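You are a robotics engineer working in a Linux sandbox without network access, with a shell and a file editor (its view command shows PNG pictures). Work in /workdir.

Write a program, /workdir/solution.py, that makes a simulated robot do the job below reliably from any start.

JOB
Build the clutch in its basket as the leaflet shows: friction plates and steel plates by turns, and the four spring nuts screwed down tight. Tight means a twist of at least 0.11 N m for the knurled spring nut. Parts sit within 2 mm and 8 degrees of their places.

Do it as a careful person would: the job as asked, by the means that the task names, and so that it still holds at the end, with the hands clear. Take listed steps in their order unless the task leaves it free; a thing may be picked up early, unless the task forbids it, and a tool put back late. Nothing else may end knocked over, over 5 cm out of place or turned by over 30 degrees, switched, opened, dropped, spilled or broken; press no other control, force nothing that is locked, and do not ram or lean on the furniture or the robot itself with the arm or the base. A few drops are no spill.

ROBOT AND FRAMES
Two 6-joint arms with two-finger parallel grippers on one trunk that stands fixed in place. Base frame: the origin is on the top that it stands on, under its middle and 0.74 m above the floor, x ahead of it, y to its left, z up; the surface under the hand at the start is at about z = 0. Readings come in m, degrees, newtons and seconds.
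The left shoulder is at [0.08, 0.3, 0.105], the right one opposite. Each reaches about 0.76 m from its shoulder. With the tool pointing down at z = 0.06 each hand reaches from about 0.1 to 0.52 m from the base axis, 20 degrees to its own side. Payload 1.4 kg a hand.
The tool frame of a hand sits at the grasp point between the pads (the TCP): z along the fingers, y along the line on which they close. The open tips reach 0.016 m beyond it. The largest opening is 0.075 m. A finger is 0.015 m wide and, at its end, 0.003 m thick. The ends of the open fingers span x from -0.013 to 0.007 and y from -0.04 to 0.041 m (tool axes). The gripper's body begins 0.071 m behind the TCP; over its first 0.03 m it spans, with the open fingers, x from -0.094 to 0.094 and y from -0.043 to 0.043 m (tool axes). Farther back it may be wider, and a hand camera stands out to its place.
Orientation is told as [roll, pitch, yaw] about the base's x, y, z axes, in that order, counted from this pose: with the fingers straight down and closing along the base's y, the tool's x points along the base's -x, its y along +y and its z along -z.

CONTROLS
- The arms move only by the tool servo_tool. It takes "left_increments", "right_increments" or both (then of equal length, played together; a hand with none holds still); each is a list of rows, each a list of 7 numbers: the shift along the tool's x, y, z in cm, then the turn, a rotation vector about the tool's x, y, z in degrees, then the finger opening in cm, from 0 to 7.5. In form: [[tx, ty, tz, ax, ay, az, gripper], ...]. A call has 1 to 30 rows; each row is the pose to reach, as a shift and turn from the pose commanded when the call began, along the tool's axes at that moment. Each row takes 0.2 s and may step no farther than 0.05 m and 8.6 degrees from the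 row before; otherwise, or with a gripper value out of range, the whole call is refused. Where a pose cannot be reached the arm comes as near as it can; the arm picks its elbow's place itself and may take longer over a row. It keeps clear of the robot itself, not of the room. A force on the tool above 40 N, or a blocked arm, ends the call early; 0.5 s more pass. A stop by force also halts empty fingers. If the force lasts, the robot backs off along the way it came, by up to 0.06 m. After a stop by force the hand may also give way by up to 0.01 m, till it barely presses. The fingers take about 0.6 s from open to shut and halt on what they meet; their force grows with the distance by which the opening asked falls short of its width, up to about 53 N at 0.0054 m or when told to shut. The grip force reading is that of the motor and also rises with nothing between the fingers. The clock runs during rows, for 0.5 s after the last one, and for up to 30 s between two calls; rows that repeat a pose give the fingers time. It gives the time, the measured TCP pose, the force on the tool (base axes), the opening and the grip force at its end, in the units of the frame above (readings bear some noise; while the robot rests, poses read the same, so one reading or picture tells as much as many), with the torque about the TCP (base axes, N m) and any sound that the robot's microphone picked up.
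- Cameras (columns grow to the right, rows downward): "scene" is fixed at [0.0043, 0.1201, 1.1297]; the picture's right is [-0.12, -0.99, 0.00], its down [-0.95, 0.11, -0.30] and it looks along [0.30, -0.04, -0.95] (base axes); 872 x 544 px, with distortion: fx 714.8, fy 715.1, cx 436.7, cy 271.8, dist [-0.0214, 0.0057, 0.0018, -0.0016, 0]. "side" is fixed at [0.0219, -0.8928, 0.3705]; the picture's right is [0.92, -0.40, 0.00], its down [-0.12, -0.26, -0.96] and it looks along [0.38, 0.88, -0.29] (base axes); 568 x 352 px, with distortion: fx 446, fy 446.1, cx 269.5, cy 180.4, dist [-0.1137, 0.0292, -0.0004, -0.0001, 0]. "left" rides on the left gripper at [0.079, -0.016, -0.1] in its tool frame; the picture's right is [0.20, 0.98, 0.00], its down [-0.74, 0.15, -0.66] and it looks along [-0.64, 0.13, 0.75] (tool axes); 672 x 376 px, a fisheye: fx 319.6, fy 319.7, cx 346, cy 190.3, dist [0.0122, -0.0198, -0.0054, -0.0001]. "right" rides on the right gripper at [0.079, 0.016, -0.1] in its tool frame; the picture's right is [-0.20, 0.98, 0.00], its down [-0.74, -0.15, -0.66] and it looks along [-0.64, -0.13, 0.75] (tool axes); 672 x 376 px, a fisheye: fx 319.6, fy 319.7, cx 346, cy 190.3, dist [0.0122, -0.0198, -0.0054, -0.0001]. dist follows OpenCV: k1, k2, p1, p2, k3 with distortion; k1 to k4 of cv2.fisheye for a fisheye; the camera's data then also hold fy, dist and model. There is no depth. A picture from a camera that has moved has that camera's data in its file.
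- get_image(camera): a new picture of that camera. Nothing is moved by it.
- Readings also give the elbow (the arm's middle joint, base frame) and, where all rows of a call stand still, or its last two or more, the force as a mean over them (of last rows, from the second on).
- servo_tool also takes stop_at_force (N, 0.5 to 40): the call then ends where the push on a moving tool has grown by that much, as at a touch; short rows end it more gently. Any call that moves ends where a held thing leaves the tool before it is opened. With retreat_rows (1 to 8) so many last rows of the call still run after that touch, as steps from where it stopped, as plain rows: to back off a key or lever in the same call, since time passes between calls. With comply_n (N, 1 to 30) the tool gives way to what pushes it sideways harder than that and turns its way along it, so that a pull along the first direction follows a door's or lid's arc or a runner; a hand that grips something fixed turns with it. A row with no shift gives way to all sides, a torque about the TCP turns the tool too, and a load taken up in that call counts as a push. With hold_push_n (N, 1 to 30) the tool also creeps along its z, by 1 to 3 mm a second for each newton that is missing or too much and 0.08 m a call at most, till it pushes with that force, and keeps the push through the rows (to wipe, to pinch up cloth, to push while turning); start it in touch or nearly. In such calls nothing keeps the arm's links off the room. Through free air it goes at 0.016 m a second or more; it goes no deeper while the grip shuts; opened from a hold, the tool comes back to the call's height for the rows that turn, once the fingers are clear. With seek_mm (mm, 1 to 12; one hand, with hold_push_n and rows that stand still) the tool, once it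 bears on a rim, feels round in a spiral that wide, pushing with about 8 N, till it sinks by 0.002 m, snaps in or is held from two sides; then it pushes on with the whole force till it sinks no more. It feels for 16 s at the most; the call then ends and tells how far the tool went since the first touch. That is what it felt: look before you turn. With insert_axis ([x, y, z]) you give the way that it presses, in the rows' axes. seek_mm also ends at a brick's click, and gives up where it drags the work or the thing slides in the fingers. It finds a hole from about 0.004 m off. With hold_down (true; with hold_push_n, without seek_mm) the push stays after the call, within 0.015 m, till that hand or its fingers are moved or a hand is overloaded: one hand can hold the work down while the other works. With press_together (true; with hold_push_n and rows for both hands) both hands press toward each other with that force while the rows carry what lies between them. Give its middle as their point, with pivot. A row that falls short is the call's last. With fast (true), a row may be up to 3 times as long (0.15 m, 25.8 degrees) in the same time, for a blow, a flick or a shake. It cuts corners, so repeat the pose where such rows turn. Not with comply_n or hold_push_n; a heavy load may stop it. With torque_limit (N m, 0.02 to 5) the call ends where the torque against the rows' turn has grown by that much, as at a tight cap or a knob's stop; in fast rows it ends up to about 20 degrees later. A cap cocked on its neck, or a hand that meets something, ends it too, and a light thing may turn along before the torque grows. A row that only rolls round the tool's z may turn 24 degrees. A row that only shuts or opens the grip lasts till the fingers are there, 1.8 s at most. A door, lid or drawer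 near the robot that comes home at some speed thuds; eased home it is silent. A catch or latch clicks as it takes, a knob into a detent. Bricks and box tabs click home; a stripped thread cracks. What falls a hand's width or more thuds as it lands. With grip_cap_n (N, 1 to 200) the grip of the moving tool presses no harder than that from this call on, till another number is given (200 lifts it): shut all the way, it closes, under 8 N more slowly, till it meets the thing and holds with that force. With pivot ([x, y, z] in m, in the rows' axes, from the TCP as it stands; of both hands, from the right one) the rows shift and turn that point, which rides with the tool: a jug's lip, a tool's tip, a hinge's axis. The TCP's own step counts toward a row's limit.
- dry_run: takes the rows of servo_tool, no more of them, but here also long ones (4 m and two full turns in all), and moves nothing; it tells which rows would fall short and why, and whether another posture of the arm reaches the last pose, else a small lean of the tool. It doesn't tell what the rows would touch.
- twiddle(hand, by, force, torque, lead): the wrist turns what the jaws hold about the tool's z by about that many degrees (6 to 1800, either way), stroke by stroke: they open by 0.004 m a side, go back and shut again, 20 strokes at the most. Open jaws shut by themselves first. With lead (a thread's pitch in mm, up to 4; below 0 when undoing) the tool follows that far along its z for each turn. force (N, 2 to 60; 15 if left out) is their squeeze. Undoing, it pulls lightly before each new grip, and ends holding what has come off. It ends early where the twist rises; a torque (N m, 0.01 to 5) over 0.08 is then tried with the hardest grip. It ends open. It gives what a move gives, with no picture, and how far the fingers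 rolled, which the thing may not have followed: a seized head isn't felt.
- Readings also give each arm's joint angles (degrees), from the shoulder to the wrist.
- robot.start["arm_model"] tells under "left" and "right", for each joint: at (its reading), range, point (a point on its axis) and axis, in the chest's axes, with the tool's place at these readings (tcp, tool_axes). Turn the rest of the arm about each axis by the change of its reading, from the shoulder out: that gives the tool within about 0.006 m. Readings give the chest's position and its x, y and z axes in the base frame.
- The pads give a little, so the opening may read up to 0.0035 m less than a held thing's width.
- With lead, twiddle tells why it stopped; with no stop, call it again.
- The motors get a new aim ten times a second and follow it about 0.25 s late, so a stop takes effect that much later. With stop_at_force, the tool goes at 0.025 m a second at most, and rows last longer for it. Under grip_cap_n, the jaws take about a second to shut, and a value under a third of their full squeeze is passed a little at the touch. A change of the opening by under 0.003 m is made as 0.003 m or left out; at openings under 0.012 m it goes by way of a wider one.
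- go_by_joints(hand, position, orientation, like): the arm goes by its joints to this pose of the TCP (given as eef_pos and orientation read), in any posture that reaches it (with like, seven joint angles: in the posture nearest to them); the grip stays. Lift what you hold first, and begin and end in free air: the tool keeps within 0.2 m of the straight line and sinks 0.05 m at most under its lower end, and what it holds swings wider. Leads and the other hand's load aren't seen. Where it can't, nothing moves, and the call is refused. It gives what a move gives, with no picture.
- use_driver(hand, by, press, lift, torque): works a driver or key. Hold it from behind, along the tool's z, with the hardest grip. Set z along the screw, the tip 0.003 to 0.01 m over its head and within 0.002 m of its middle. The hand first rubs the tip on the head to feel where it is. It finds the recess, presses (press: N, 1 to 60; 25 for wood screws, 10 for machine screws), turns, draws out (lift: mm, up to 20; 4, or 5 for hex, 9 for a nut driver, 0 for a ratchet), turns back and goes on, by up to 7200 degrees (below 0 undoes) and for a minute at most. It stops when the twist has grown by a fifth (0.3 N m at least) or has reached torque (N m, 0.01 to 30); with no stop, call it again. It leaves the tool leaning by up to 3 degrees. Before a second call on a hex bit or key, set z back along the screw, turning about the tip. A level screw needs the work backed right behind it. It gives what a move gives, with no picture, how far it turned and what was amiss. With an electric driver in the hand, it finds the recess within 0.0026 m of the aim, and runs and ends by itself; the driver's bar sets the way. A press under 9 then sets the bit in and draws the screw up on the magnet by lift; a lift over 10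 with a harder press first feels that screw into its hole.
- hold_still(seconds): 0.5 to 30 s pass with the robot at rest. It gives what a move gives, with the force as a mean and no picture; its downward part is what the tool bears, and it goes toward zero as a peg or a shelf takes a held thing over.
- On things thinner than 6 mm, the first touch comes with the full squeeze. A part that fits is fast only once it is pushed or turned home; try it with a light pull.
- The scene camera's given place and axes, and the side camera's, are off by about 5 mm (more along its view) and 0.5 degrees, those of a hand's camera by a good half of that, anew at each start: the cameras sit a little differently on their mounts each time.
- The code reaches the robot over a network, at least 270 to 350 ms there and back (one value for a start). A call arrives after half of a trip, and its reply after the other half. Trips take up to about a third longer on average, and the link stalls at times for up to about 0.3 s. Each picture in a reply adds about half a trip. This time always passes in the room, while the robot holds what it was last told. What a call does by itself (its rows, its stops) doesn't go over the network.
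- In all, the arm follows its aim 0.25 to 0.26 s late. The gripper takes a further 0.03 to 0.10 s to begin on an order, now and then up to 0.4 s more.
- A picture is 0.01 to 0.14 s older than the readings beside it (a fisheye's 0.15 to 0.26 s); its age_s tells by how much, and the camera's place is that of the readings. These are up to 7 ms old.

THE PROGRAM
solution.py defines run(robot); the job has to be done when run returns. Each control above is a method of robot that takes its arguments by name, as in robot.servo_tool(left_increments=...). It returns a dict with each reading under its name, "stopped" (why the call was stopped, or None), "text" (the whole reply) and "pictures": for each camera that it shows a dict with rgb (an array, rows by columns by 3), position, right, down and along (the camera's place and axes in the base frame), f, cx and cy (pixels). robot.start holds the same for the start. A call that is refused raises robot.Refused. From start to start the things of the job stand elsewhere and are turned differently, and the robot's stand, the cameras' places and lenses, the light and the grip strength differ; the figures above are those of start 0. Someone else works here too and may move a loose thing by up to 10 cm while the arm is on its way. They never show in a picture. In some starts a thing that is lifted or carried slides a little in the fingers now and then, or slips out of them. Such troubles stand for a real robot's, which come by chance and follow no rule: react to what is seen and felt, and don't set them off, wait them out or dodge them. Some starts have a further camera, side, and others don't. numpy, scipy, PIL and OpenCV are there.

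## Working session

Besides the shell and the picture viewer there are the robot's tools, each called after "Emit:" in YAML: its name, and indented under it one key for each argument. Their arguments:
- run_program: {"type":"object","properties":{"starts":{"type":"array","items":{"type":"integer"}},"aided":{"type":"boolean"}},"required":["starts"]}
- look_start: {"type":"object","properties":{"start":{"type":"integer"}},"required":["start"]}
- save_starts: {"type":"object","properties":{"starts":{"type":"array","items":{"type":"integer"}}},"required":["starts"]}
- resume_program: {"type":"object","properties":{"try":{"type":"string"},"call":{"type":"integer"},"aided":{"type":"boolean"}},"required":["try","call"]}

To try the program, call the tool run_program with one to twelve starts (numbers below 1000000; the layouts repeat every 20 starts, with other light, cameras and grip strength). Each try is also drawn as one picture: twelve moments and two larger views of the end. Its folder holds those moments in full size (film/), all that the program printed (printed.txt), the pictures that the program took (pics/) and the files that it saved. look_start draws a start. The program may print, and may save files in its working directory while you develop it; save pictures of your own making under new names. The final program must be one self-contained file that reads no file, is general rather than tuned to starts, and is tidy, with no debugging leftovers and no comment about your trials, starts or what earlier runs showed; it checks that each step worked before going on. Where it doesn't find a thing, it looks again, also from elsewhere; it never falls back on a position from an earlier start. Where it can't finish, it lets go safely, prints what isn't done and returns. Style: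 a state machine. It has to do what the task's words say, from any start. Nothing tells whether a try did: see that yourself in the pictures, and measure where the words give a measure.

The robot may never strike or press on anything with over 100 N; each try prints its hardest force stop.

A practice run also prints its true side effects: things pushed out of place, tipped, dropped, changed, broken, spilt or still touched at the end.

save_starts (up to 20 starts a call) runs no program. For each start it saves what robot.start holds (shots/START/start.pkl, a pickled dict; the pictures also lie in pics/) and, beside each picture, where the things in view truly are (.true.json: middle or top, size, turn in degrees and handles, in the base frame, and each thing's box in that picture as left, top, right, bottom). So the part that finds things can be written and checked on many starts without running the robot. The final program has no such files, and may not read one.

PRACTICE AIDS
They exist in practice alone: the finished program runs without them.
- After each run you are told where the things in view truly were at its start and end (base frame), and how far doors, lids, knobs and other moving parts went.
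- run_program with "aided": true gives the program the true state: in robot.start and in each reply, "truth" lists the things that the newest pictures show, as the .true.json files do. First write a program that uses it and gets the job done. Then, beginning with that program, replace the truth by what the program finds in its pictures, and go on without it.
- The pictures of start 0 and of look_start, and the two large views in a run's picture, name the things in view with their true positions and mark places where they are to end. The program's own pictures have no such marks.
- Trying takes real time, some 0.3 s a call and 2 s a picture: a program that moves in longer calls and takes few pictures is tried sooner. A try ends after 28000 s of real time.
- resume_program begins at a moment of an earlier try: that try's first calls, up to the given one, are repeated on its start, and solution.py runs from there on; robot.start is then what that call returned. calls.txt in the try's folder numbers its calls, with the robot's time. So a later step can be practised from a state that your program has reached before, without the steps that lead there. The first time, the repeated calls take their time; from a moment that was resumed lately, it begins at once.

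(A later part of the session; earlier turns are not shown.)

View /workdir/tmp/a.png

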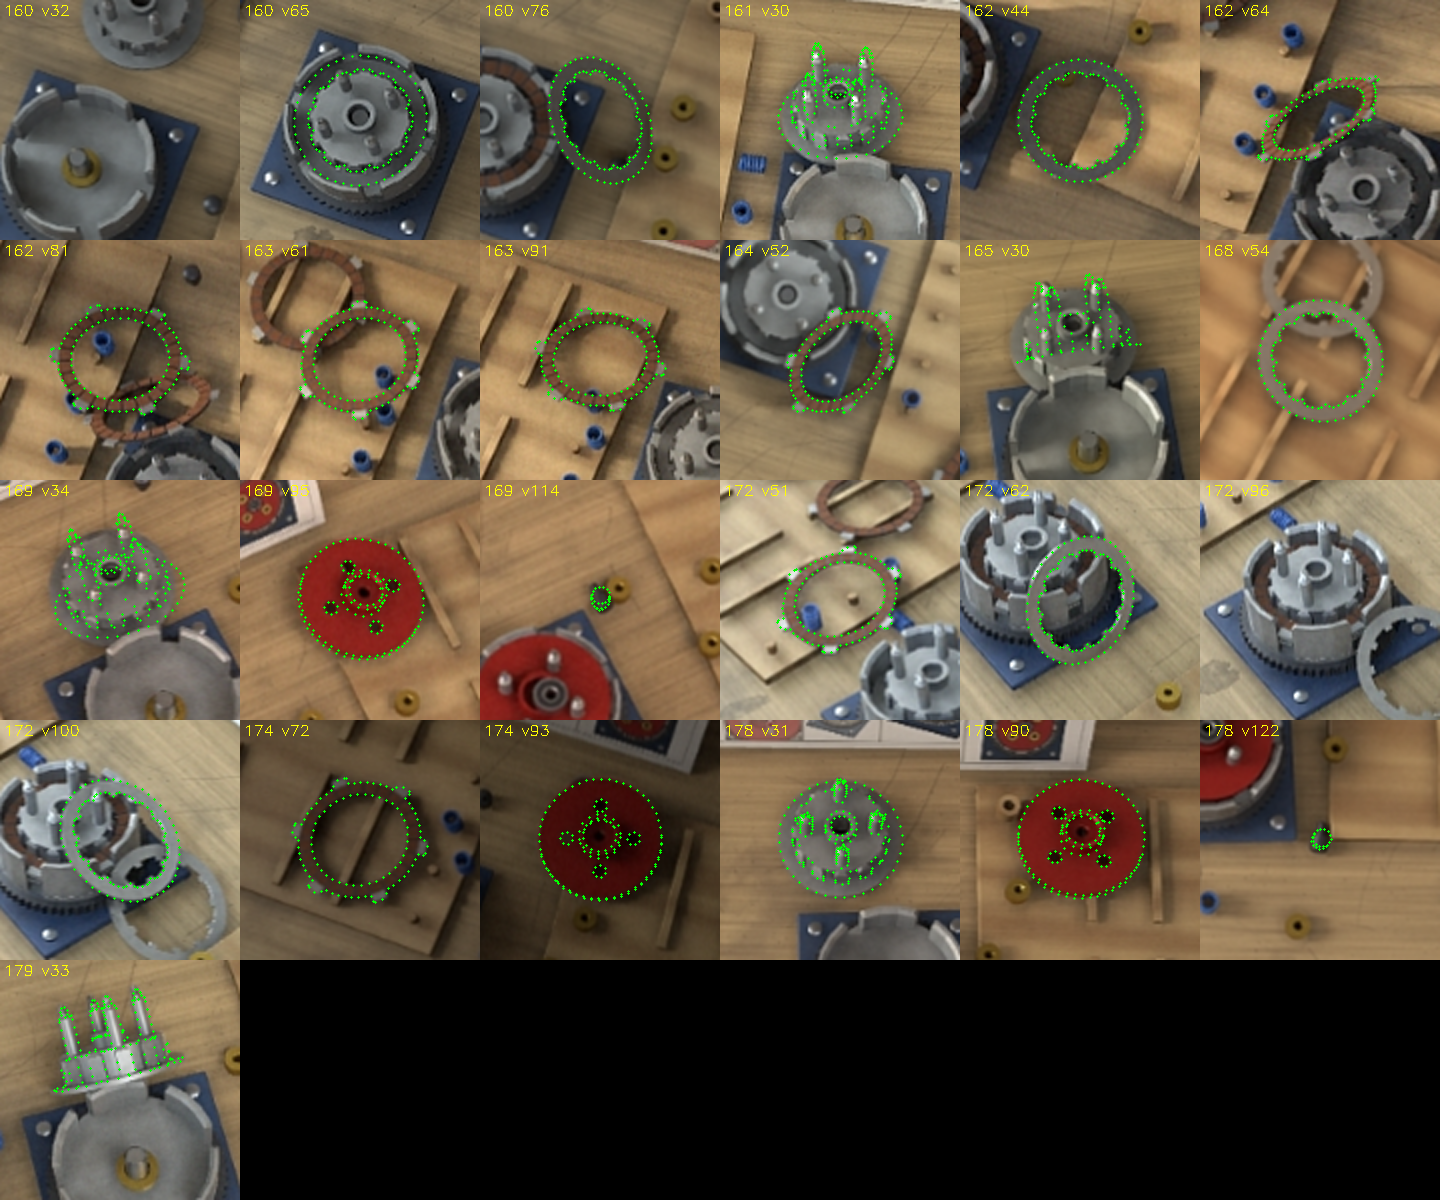

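```bash
cd /workdir; wc -l src/*; cat src/head.txt; cat src/l_job.py
```

```text
    90 src/a_geom.py
   275 src/b_shape.py
   187 src/c_view.py
    58 src/d_hand.py
    66 src/d_kin.py
   136 src/e_arm.py
    27 src/f_calib.py
   100 src/g_world.py
   189 src/h_scene.py
    13 src/head.txt
   147 src/i_close.py
    90 src/i_learn.py
   159 src/j_plan.py
   100 src/k_clutch.py
   227 src/k_hand.py
   601 src/l_job.py
  2465 total
"""Builds the clutch in its basket, in the leaflet's order: spacer, hub, four friction plates and three steel
plates by turns, pressure plate, bearing, pin, four springs, and four nuts screwed down to a torque.

The scene camera finds the things, and the hands' cameras measure them by fitting models of their edges.
Job is the state machine. After set_out and calibrate, each part goes through

    survey -> choose -> inspect -> plan -> pick -> study_load -> align -> lower -> release -> check

and a nut also through catch_thread, reach_nut and screw. A part that is not found leads to search, one that
lies badly to set_aside or turn_over, one that does not sit right to mend, and any other trouble to recover.
The job ends in finish, or in give_up when one part has had too many setbacks.
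"""

from k_hand import *


# ---------------------------------------------------------------- the job

TIGHT = 0.15, 0.18  # N m: the twist that ends a nut's run, and the twist that confirms it
CLUTCH_TOP = 118.0
PATIENCE = 16  # setbacks with one part before giving up
LOOKOUTS = np.array([[x, side * y, 10.0] for side in (1, -1)  # a search of the bench looks at these
                     for x, y in ((150, 120), (240, 400), (400, 160), (440, 400), (560, 130))])


class Job:
    """Each state is a method that returns the next one."""

    def __init__(self, robot):
        self.robot, self.things = robot, []
        self.hands = [Hand(robot, side, self.things) for side in ("left", "right")]
        self.things.append(stands(self.hands))
        self.grips, self.correction = all_grips(), np.eye(4)
        self.clutch, self.hand, self.calibrated = None, self.hands[0], False
        self.begin_step()

    def begin_step(self):
        self.part = self.move = None
        self.banned, self.snags, self.blanks = [], [], []  # grasps tried, places of trouble, places found empty
        self.lookouts, self.setbacks, self.turned, self.tight = [], 0, 0.0, False

    def run(self, state):
        while state and self.setbacks <= PATIENCE:
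            state = self.attempt(state)
        if state:
            self.attempt(self.give_up)

    def attempt(self, state):
        try:
            return state()
        except Exception as trouble:
            print(f"{state.__name__}: {trouble}")
            self.setbacks += 1
            return self.recover

    @property
    def step(self):
        return self.clutch.step

    @property
    def built(self):
        return [self.clutch.basket] + self.clutch.parts

    def seat(self):
        return self.clutch.seat(self.step)

    def of_kind(self, *kinds):
        return [thing for thing in self.things if thing.kind in kinds]

    def loose(self, *kinds):
        return [thing for thing in self.of_kind(*kinds) if thing not in self.built]

    def around_part(self):
        return [thing for thing in self.things if thing is not self.part]

    def use(self, hand):
        if hand is not self.hand:
            self.hand.park()
            self.hand = hand

    def look(self, target, unlike=(), farther=0):
        """A picture of a point from the hand at work, or else from the other one."""
        for hand in sorted(self.hands, key=lambda hand: hand is not self.hand):
            self.use(hand)
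            hand.grip = OPEN
            view = hand.look(target, unlike, farther=farther)
            if view:
                return view
        raise Trouble(f"neither hand can look at {target.round()}")

    def fixtures(self):
        """What cannot be mistaken for a loose small part, as its place is known."""
        return self.built + self.loose(LEAFLET, *LARGE)

    # ------------------------------------------------------------ finding things

    def overview(self):
        for hand in self.hands:
            hand.park()
        view = View(self.robot.get_image(camera="scene")["pictures"]["scene"])
        view.pose = view.pose @ self.correction
        return Scene(view, self.hands)

    def change_bays(self):
        """The arms are to wait elsewhere, so that they hide other parts of the bench."""
        for hand in self.hands:
            hand.bays.reverse()
            hand.parked = False

    def lay_out(self, scene):
        """Finds everything afresh in the scene camera's picture."""
        leaflet = scene.leaflet()
        if leaflet:
            scene.strike_thing(leaflet)
        baskets = scene.large(BASKET, 1)
        if not leaflet or not baskets:
            raise Trouble("the leaflet or the basket is not to be seen")
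        self.clutch = Clutch(baskets[0])
        self.things[1:] = [leaflet] + baskets
        self.find_loose(scene, LARGE + SMALL)

    def find_loose(self, scene, kinds):
        """Brings the loose parts of these kinds up to date; those that have not stirred keep what is known of them."""
        for thing in self.of_kind(BASKET, LEAFLET, *LARGE, *SMALL):
            if thing in self.built or thing.kind not in kinds and thing.kind not in SMALL:
                scene.strike_thing(thing)
        for kind in sorted(kinds, key=lambda kind: kind in SMALL and 1 + (kind is not self.step.kind)):
            known = self.loose(kind)
            self.things[:] = [thing for thing in self.things if thing not in known]
            count = kind.count - len(self.of_kind(kind))
            blanks, limit = (self.blanks, 10) if kind is self.step.kind else ([], 7)
            found = scene.large(kind, count) if kind in LARGE else scene.small(kind, count, self.clutch.basket.at, blanks, limit)
            for thing in found:
                self.things.append(next((old for old in known if old.close and norm((old.seen - thing.seen)[:2]) < 3), thing))
        for side, kind in ((1, FRICTION), (-1, STEEL)):
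            if self.loose(kind) and not self.of_kind(TRAYS[side]):
                pose = scene.tray(side, self.loose(kind))
                self.things += [Thing(TRAYS[side], pose), Thing(FITTINGS[side], pose)]

    def set_out(self):
        """Clears the scene camera's view and finds the things."""
        for hand in self.hands:
            if hand.command is None:
                hand.rejoin()
                hand.straight(shifted(hand.pose(), 50 * Z), rest=0)
        self.scene = self.overview()
        self.lay_out(self.scene)
        return self.calibrate

    def calibrate(self):
        """Each hand looks at the large parts in several postures, to learn where it truly is."""
        calibration = Calibration(self.hands)
        marks = self.of_kind(BASKET, HUB, *PLATES)
        for hand in self.hands:
            near = sorted(self.loose(PRESSURE, *PLATES), key=lambda thing: norm(thing.at - hand.chain.base))[:4]
            targets = [thing.at for thing in near] + [thing.at + 33 * Z for thing in self.of_kind(BASKET) * 4 + self.loose(HUB)]
            wishes = [(0, -70), (12, 70), (0, 0), (25, -35), (0, -70), (25, 0), (0, 70), (0, 0), (25, 0)]
            views = []
            for target, (lean, roll), hand.grip in zip(targets, wishes, [75, 40, 15, 55] + [75] * 5):
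                views.append(hand.look(target, wish=(lean, roll * hand.sign), farther=20))
            hand.park()
            views = [view for view in views if view]
            calibration.fit_mount(hand, views[:6])
            for view in views:
                calibration.study(view, marks)
            if len(calibration.sightings[hand]) < 7:
                raise Trouble(f"the {hand.side} hand's camera made out too little")
        calibration.solve()
        places = [calibration.place(thing) for thing in calibration.places]
        self.correction = self.correction @ self.scene.realigned([thing.seen for thing in calibration.places],
                                                                 [T[:3, 3] for T in places])
        basket = calibration.place(self.clutch.basket)
        self.lay_out(self.overview())
        self.clutch.basket.pose = basket
        for hand in self.hands:
            hand.margin = 14.0
        self.calibrated = True
        return self.choose

    def survey(self):
        self.part = None
        self.find_loose(self.overview(), LARGE + SMALL)
        return self.choose

    def reach_cost(self, point, hand):
        distance = norm((point - hand.chain.base)[:2])
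        return max(distance - 280, 2.5 * (230 - distance), 0)

    def choose(self):
        """Picks the handiest loose part of the kind that is due."""
        def effort(part, hand):
            snags = sum(norm(at - part.at) < 20 for at in self.snags)
            return self.reach_cost(part.at, hand) + 200 * snags + 40 * max(part.doubt - 4, 0)

        pairs = [(part, hand) for part in self.loose(self.step.kind) for hand in self.hands]
        if not pairs:
            return self.search if self.lookouts else self.begin_search
        self.part, hand = min(pairs, key=lambda pair: effort(*pair))
        self.use(hand)
        return self.inspect

    def begin_search(self):
        """Lists the places to look over for a part that the scene camera does not show, the likeliest first."""
        middle = self.clutch.basket.at
        inside = carry(self.clutch.basket.pose, np.r_[[70 * Z], np.c_[around(80, 45, 4), np.full(4, 20)]])
        spots = list(LOOKOUTS) + list(inside) * (self.step.kind in SMALL)
        self.lookouts = sorted(spots, key=lambda spot: norm((spot - self.snags[0])[:2]) if self.snags else -norm(spot - middle))
        self.setbacks += 2
        self.change_bays()
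        return self.survey

    def search(self):
        """A hand's camera looks over one more place: the clutch from close by, the bench from high up."""
        kind, spot = self.step.kind, self.lookouts.pop(0)
        self.use(min(self.hands, key=lambda hand: self.reach_cost(spot, hand) + 80 * (hand is not self.hand)))
        if spot[2] > 15:
            views = [self.look(spot)]
            found = measure_small(kind, spot, views + [self.look(spot, views)], self.fixtures(), 65)
            self.things += [Thing(kind, found.pose)] * bool(found.score > 0.3)
        else:
            self.find_loose(Scene(self.look(spot, farther=120), self.hands), [kind])
        if not self.lookouts:
            self.blanks = []
        return self.choose

    def inspect(self):
        """Measures the part from close by, with its small neighbours."""
        part, kind = self.part, self.part.kind
        views, found = [], Fit(part.pose)
        while len(views) < (3 if kind in LARGE else 4) and found.score < GOOD:
            if kind in LARGE:
                views.append(self.look(part.at + kind.hull[:, 2].mean() * Z, views, 15))
                rises = (-4, 4) if len(views) == 1 else (-16, -6, 4, 14)
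                tilts = (0, 8, 16, 26) if len(views) > 1 else (0, 8, 16) if kind is PRESSURE else (0,)
                turns = np.arange(0, kind.period / DEG, 5 if len(tilts) == 1 else 10)
                found = measure_large(kind, varied(part.pose, rises, turns, tilts), views[-1], 4 + 8 * len(views))
            else:
                views.append(self.look(part.at, views))
                found = measure_small(kind, part.at, views, self.fixtures())
        if found.score < 0.3:
            print(f"inspect: no {kind.name} at {part.at.round()}")
            self.blanks.append(part.at)
            self.snags.append(part.at)
            self.things.remove(part)
            self.part, self.setbacks = None, self.setbacks + 0.4
            return self.choose if self.lookouts and self.loose(kind) else self.survey
        self.note(part, found)
        self.lookouts = []
        for thing in self.loose(*SMALL) if kind in SMALL else []:
            if thing is not part and norm(thing.at - part.at) < 60:
                found = measure_small(thing.kind, thing.at, views, self.fixtures(), 8)
                if norm(found.pose[:3, 3] - part.at) > 10:
                    self.note(thing, found)
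        return self.plan

    def note(self, thing, found):
        if found.score >= 0.3:
            pose = found.pose
            if thing.kind in SMALL:
                turned_over = thing.kind is not PIN and pose[:3, 2] @ thing.pose[:3, 2] < 0  # both ends look alike
                pose = resting(thing.kind, pose @ FLIP if turned_over else pose, self.of_kind(*TRAYS.values()))
            thing.pose, thing.close = pose, True

    # ------------------------------------------------------------ fetching a part

    def free_spot(self):
        """A bare place on the bench that both hands reach."""
        spots = np.array([[x, y, 6.0] for x in range(135, 211, 15) for y in range(-150, 151, 15)])
        room = gaps(self.around_part(), spots[:, None], 60)[1:].min(0, initial=60)
        return spots[np.argmax(room - 0.05 * np.abs(spots[:, 1]) + 0.05 * spots[:, 0])] * [1, 1, 0]

    def best_move(self):
        """The move that takes the part to its place, or else to where a better grasp can be had."""
        part, step, kind = self.part, self.step, self.part.kind
        things, turns = self.around_part(), turns_of(kind)
        goals = (self.seat() @ level(z=step.drops)[:, None] @ turns).reshape(-1, 4, 4)
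        costs = np.repeat((step.drops - step.drops.min()) * step.drop_cost, len(turns))
        move = plan_move(self.hands, part, self.grips[kind], things, goals, costs, self.seat()[2, 3] + step.entry + 14,
                         60 if kind is PIN else 42, self.banned, 45 * DEG * (kind is NUT))
        leeway, detour = {SPRING: 24, PIN: 0}.get(kind, 36), 2 + 2 * self.setbacks
        standing, lying = np.arange(-leeway, leeway + 1, 12), np.add.outer([-90, 90], np.arange(-20, 21, 10)).ravel()
        self.final = kind in LARGE or move.cost <= detour + 1
        for tips in () if self.final else (standing, lying, standing + 180):
            poses = np.array([shifted(T, Z * (0.5 - carry(T, kind.hull)[:, 2].min())) for T in frame(about(Y, tips * DEG))])
            goals = (level(*self.free_spot()) @ turns @ poses[:, None]).reshape(-1, 4, 4)
            costs = np.repeat((wrap(tips, 90) / max(leeway, 24)) ** 2, len(turns)) + detour
            aside = plan_move(self.hands, part, self.grips[kind], things, goals, costs, 0, 50, self.banned)
            if np.isfinite(min(aside.cost, move.cost)):
                self.final = move.cost <= aside.cost
                return move if self.final else aside
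        return move

    def plan(self):
        """Finds a grasp and a move, and has the robot check that the arm keeps clear of itself in them."""
        margin = 4 / (1 + self.setbacks / 3)
        for _ in range(20):
            move = self.best_move()
            if not np.isfinite(move.cost):
                for hand in self.hands:
< truncated lines 318-337 >
...ve.pick], hand.snap(), 6, others, [3, 3, 0.3, 0.02, 0.02, 0.01])
        if found.score < 0.3:
            raise Trouble(f"the {kind.name} is not where it was")
        move.pick = found.pose
        self.banned.append(move.pick @ move.grip)
        hand.straight(move.pick @ move.grip @ frame(p=-18 * Z), pace=0.4)
        hand.arrive(move.pick @ move.grip)
        if not hand.squeeze(move.width):
            raise Trouble(f"the fingers missed the {kind.name}")
        hand.take(part, move.pick)
        if kind in SMALL:
            hand.held[1, 3] = inv(move.grip)[1, 3]
        self.grasped, self.lifted, self.retries = hand.held, hand.above(hand.pose())[1], 0
        hand.straight(self.lifted, pace=0.25)
        return self.study_load

    def mind_load(self):
        if not self.hand.holds(self.move.width):
            raise Trouble(f"the {self.part.kind.name} slipped out")

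    def measure_load(self, view):
        """Finds how the part sits in the fingers; it may have slid or swung between them."""
        hand, kind = self.hand, self.part.kind
        tool, pinch = hand.pose(), frame(p=(TIP - 4) * Z)
        if kind in LARGE:
            held, slides, radius, spread = hand.held, [0], 6, LOOSE / 2
        else:
            held, slides, radius, spread = self.grasped, np.arange(-6, 6.1, 1.5), 0, [1, 0.5, 0.6, 0.02, 0.05, 0.001]
        rolls, yaws = ((-5, 0, 5), (-5, -2.5, 0, 2.5, 5)) if kind in PLATES else ((0,), (0,))
        swings = np.array([[roll, pitch, yaw] for roll in rolls for pitch in range(-20, 21, 5) for yaw in yaws]) * DEG
        slid, swung = tool @ frame(p=np.outer(slides, X)), pinch @ frame(rotation(swings)) @ inv(pinch)
        found = measure_large(kind, slid @ held, view, radius, (), spread)
        other = measure_large(kind, (slid[:, None] @ swung @ held).reshape(-1, 4, 4), view, radius, (), spread)
        found = other if other.score > found.score + 0.05 else found
        if found.score < 0.25:
            raise Trouble(f"the {kind.name} is not to be made out in the fingers")
        hand.held = inv(tool) @ found.pose

    def study_load(self):
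        """Sees how a small part sits in the fingers while there is plain wood behind it."""
        self.mind_load()
        if self.part.kind in SMALL:
            self.measure_load(self.hand.snap())
            self.grasped = self.hand.held
        return self.align if self.final else self.set_aside

    def put_down(self, pose):
        hand, part = self.hand, self.part
        hand.travel(hand.eased(shifted(pose @ inv(hand.held), 25 * Z)))
        hand.arrive(pose @ inv(hand.held))
        hand.let_go(min(OPEN, self.move.width + 2 * self.move.gap))
        if part.kind in SMALL:
            part.pose, part.close = shifted(part.pose, Z * max(10 - part.at[2], -5)), False

    def set_aside(self):
        """Puts the part down on a bare place, to take it anew."""
        self.put_down(self.move.goal)
        self.banned = []
        self.setbacks += 1
        return self.inspect

    # ------------------------------------------------------------ putting a part in

    def lowest_drop(self, turn):
        """The least height over its seat at which the fingers have room to let the part go."""
        heights = (inv(self.seat()) @ self.move.goal)[2, 3] + np.arange(0, 9, 0.5)
        tools = self.seat() @ level(z=heights) @ turn @ inv(self.hand.held)
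        fingers = carry(tools, hand_points(self.move.width + 4)[0])
        return heights[gaps(self.built, fingers, 2.0 if self.part.kind in PLATES else 0.5).min(0).argmax()]

    def align(self):
        """Brings the part just over its place, by pictures that show both."""
        hand, step, kind = self.hand, self.step, self.part.kind
        turn = level(yaw=yaw_of(inv(self.seat()) @ self.move.goal))
        hand.travel(self.seat() @ level(z=step.entry + 16) @ turn @ inv(hand.held))
        for attempt in range(6):
            self.mind_load()
            view = hand.snap()
            if kind in LARGE or attempt < 3 and kind is not PIN:  # the dark pin is lost against the bearing
                self.measure_load(view)
            self.target = self.clutch.register(view, [(kind.shape, hand.pose() @ hand.held)]) @ self.seat() @ turn
            self.drop = self.lowest_drop(turn)
            over = max(step.entry + 4, self.drop)
            foot = carry(hand.held, Z[None] * kind.hull[:, 2].min())[0]
            miss = to_twist(inv(self.target @ level(z=over)) @ hand.pose() @ hand.held)
            aside = carry(inv(self.target) @ hand.pose(), foot[None])[0, :2]
            worst = max(norm(aside) / step.tolerance, abs(miss[2]) / 2.5, norm(miss[3:5]) / (2.5 * DEG),
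                        abs(miss[5]) / DEG * (kind in LARGE))
            if attempt and worst < 0.8 + 0.2 * attempt:
                return self.lower
            hand.settle(self.target @ level(z=over) @ inv(hand.held), foot, 0.7 * step.tolerance)
        raise Trouble(f"the {kind.name} could not be lined up")

    def lower(self):
        """Lowers the part into its place and lets go."""
        hand, step, kind = self.hand, self.step, self.part.kind
        if self.drop < step.entry - 3.5:
            engaged = max(step.entry - 7, self.drop - 2.5)
            if not hand.sink(self.target @ level(z=engaged) @ inv(hand.held), step.entry - 2 - engaged):
                raise Trouble(f"the {kind.name} does not go in")
        if kind is NUT:
            return self.catch_thread
        goal = self.target @ level(z=self.drop) @ inv(hand.held)
        if hand.pose()[2, 3] > goal[2, 3] + 1 and not hand.sink(goal, 4):
            if self.drop + hand.pose()[2, 3] - goal[2, 3] > step.entry - min(step.entry / 2, 12):
                raise Trouble(f"the {kind.name} does not go in")
            hand.straight(hand.pose(), free=False)
        self.mind_load()
        return self.release

    def release(self):
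        self.hand.let_go(self.move.width + 4, CLUTCH_TOP)
        self.part.pose, self.part.close = self.seat() @ level(z=THREAD * (self.part.kind is NUT)), True
        return self.reach_nut if self.part.kind is NUT else self.check

    def sight_nut(self, slack=1.2):
        """The seat of the nut in the hand's frame, and the nut's height over it."""
        seat, found = self.clutch.find_due(self.hand.snap())
        height = (inv(seat) @ found.pose)[2, 3]
        if found.score < 0.25 or height > THREAD + slack:
            raise Trouble("the nut is not on its stud")
        return seat, height

    def catch_thread(self):
        """Presses the nut on its stud and gives it a first turn, so that it stays when let go."""
        hand, grip = self.hand, inv(self.hand.held)
        centre = self.target @ level(z=THREAD)
        hand.straight(shifted(centre @ grip, -3 * Z), pace=0.07, free=False)
        self.sight_nut(3)
        room = stroke_room(hand, centre, grip, self.around_part(), 120)[0][0]
        hand.twist(centre @ level(yaw=-np.arange(max(room, 1) + 1) * 5 * DEG), grip, TIGHT[0])
        self.turned = 0.0
        return self.release

    def reach_nut(self):
        """Sets the open fingers round the nut where they can turn it farthest."""
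        hand = self.hand
        self.stroke = plan_stroke(hand, self.seat() @ level(z=2), self.around_part())
        if len(self.stroke[1]) < 4:
            raise Trouble("the nut cannot be turned")
        hand.grip, self.stops = NUT_OPENING, 0
        hand.travel(hand.eased(self.seat() @ level(z=THREAD + 20) @ self.stroke[0]))
        return self.screw

    def screw(self):
        """One stroke. The nut also draws the hub round, until the studs are on the base's diagonals."""
        hand, (grip, angles) = self.hand, self.stroke
        seat, height = self.sight_nut()
        if self.turned > 10 * 360 * DEG or height < 0.5 and self.turned < 2.5 * 360 * DEG:
            self.part.pose = self.seat() @ level(z=height)
            return self.turn_over
        if self.stops > 2:
            self.setbacks += 3
            raise Trouble("the nut does not come down tight")
        hand.arrive(seat @ level(z=height) @ grip, 2.2)
        if not hand.squeeze(2 * NUT.radius):
            raise Trouble("the fingers missed the nut")
        astray = self.clutch.twist * (abs(self.clutch.twist) > 2.5 * DEG and height < THREAD - 1)
        swing = level(yaw=np.linspace(0, -np.clip(2 * astray, -9 * DEG, 9 * DEG), len(angles)))
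        seats = seat @ inv(self.step.seat) @ swing @ self.step.seat @ level(z=height)
        reached, stopped = hand.twist(seats @ level(yaw=angles), grip, TIGHT[self.stops > 0])
        self.turned, self.stops = self.turned - angles[reached], self.stops + 1 if stopped else 0
        if self.stops >= 2 and height < 1.5:
            self.tight = True
            hand.let_go(NUT_OPENING, CLUTCH_TOP)
            return self.check
        hand.set_grip(NUT_OPENING, 5)
        hand.go(seats[reached] @ level(yaw=angles[reached::-1]) @ grip)
        return self.screw

    def check(self):
        """Looks whether the part sits in its place."""
        kind, views, sightings = self.part.kind, [], []
        for least in (0.5, 0.45, 0.4) if kind in LARGE else (0.3,) * 3:
            views.append(self.look(self.seat()[:3, 3], views))
            seat, found = self.clutch.find_due(views[-1])
            miss = to_twist(inv(seat) @ found.pose)
            least = max([least - 0.02 * self.setbacks, 0.3] + [other.score - 0.1 for other in sightings if kind in LARGE])
            if found.score > least and norm(miss[:2]) < 2 and norm(miss[3:5]) < 2.5 * DEG:
                if self.tight if kind is NUT else abs(miss[2]) < 2:
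                    self.clutch.add(self.part)
                    self.begin_step()
                    return self.survey if len(self.clutch.parts) < len(STEPS) else self.finish
                if kind is NUT and miss[2] < THREAD + 1.2:
                    self.setbacks += 1
                    self.use(self.move.arm)
                    return self.reach_nut
            sightings.append(Fit(self.seat() @ inv(seat) @ found.pose, found.score))
        if kind in SMALL:
            sightings.append(measure_small(kind, self.seat()[:3, 3], views, self.fixtures(), 60))
        self.astray = max(sightings, key=lambda found: found.score)
        return self.mend

    # ------------------------------------------------------------ troubles and the end

    def mend(self):
        """A plate that hangs is pressed home; any other part that has gone astray is taken again."""
        self.setbacks += 1
        if self.astray.score < 0.3:
            self.things.remove(self.part)
            self.snags.append(self.clutch.basket.at)
            return self.survey
        self.part.pose, self.part.close, self.tight = self.astray.pose, True, False
        off = self.part.at - self.seat()[:3, 3]
        return self.press if self.part.kind in PLATES and norm(off[:2]) < 6 and self.setbacks % 4 else self.plan

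    def turn_over(self):
        """A nut that slides on its stud without taking the thread is taken off, to go on by its other end."""
        self.hand.let_go(NUT_OPENING, CLUTCH_TOP)
        self.part.pose, self.part.sided = self.part.pose @ FLIP, True
        self.setbacks += 1
        return self.plan

    def press(self):
        """The shut fingers bear on a plate's highest side, draw it toward its place and push it down."""
        plate, kind = self.part, self.part.kind
        spots = level(yaw=np.arange(0, 360, 10) * DEG) @ level(47.8, 0, kind.hull[:, 2].max())
        fingers = [level(yaw=side * np.pi / 2) @ frame(about(Y, lean * DEG) @ DOWN) @ frame(p=-TIP * Z)
                   for side in (1, -1) for lean in (-15, 0, 15)]

        def tools(pose):
            tips = pose @ spots
            return level(*tips[:, :3, 3].T, yaw_of(tips))[:, None] @ fingers

        heights, poses = (plate.pose @ spots)[:, 2, 3], tools(plate.pose)
        costs = crowding(self.around_part(), shifted(poses, -3 * Z).reshape(-1, 4, 4), (0,), -1, 3).reshape(poses.shape[:2])
        costs = np.array([0.3 * costs + awkwardness(hand, poses, 30) + (heights.max() - heights)[:, None] for hand in self.hands])
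        if not np.isfinite(costs.min()):
            return self.plan
        arm, spot, finger = np.unravel_index(costs.argmin(), costs.shape)
        self.use(self.hands[arm])
        hand = self.hand
        hand.grip = 0
        hand.travel(shifted(poses[spot, finger], 25 * Z))
        offset = self.clutch.register(hand.snap(), [(kind.shape, plate.pose)])
        pose, seat = offset @ plate.pose, offset @ self.seat()
        home = seat @ level(yaw=yaw_of(inv(seat) @ pose) - wrap(yaw_of(inv(seat) @ pose), kind.period)) @ spots[spot]
        draw = (1.5 * (home - pose @ spots[spot])[:3, 3] + 2.5 * home[:3, 0]) * [1, 1, 0]
        touch = shifted(tools(pose)[spot, finger], -0.4 * draw)
        hand.arrive(shifted(touch, 4 * Z))
        hand.go(shifted(touch, [-3 * Z, draw - 4 * Z, draw - 8 * Z]), pace=0.05, free=False)
        hand.circle(shifted(touch, 0.7 * draw - 9 * Z), 2.5)
        hand.let_go(0, CLUTCH_TOP)
        return self.check

    def free_hands(self):
        """Lets go of whatever is not safely held, and lifts the hands clear."""
        for hand in self.hands:
            if hand.load and hand.holds(self.move.width):
                hand.straight(hand.above(hand.pose())[1], pace=0.25)
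            elif not hand.parked and hand.command is not None:
                hand.let_go(hand.grip or hand.width + 6, CLUTCH_TOP)
            if not hand.sure:
                hand.rejoin()

    def recover(self):
        """Gets the hands free and takes the step up again."""
        self.free_hands()
        if not self.calibrated:
            self.change_bays()
            return self.set_out
        if self.hand.load:
            self.retries += 1
            if self.retries < 3:
                self.hand.travel(self.lifted)
                return self.study_load
            self.put_down(self.move.pick)
        if self.part is None:
            return self.survey
        off = self.part.at - self.clutch.basket.at
        if self.move and norm(off[:2]) < 100 and off[2] > 30:
            self.part.pose, self.part.close = self.seat(), True
            return self.check
        self.snags.insert(0, self.part.at)
        self.part.close = False
        return self.survey

    def give_up(self):
        """Puts back what is held, takes the hands away and tells what is left."""
        done = len(self.clutch.parts) if self.clutch else 0
        print("Not done:", ", ".join(step.kind.name for step in STEPS[done:]))
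        self.free_hands()
        if self.hand.load:
            self.put_down(self.move.pick)
        for hand in self.hands:
            hand.park()

    def finish(self):
        for hand in self.hands:
            hand.park()
        print("The clutch is built and its four nuts are tight.")


def run(robot):
    job = Job(robot)
    job.run(job.set_out)
```

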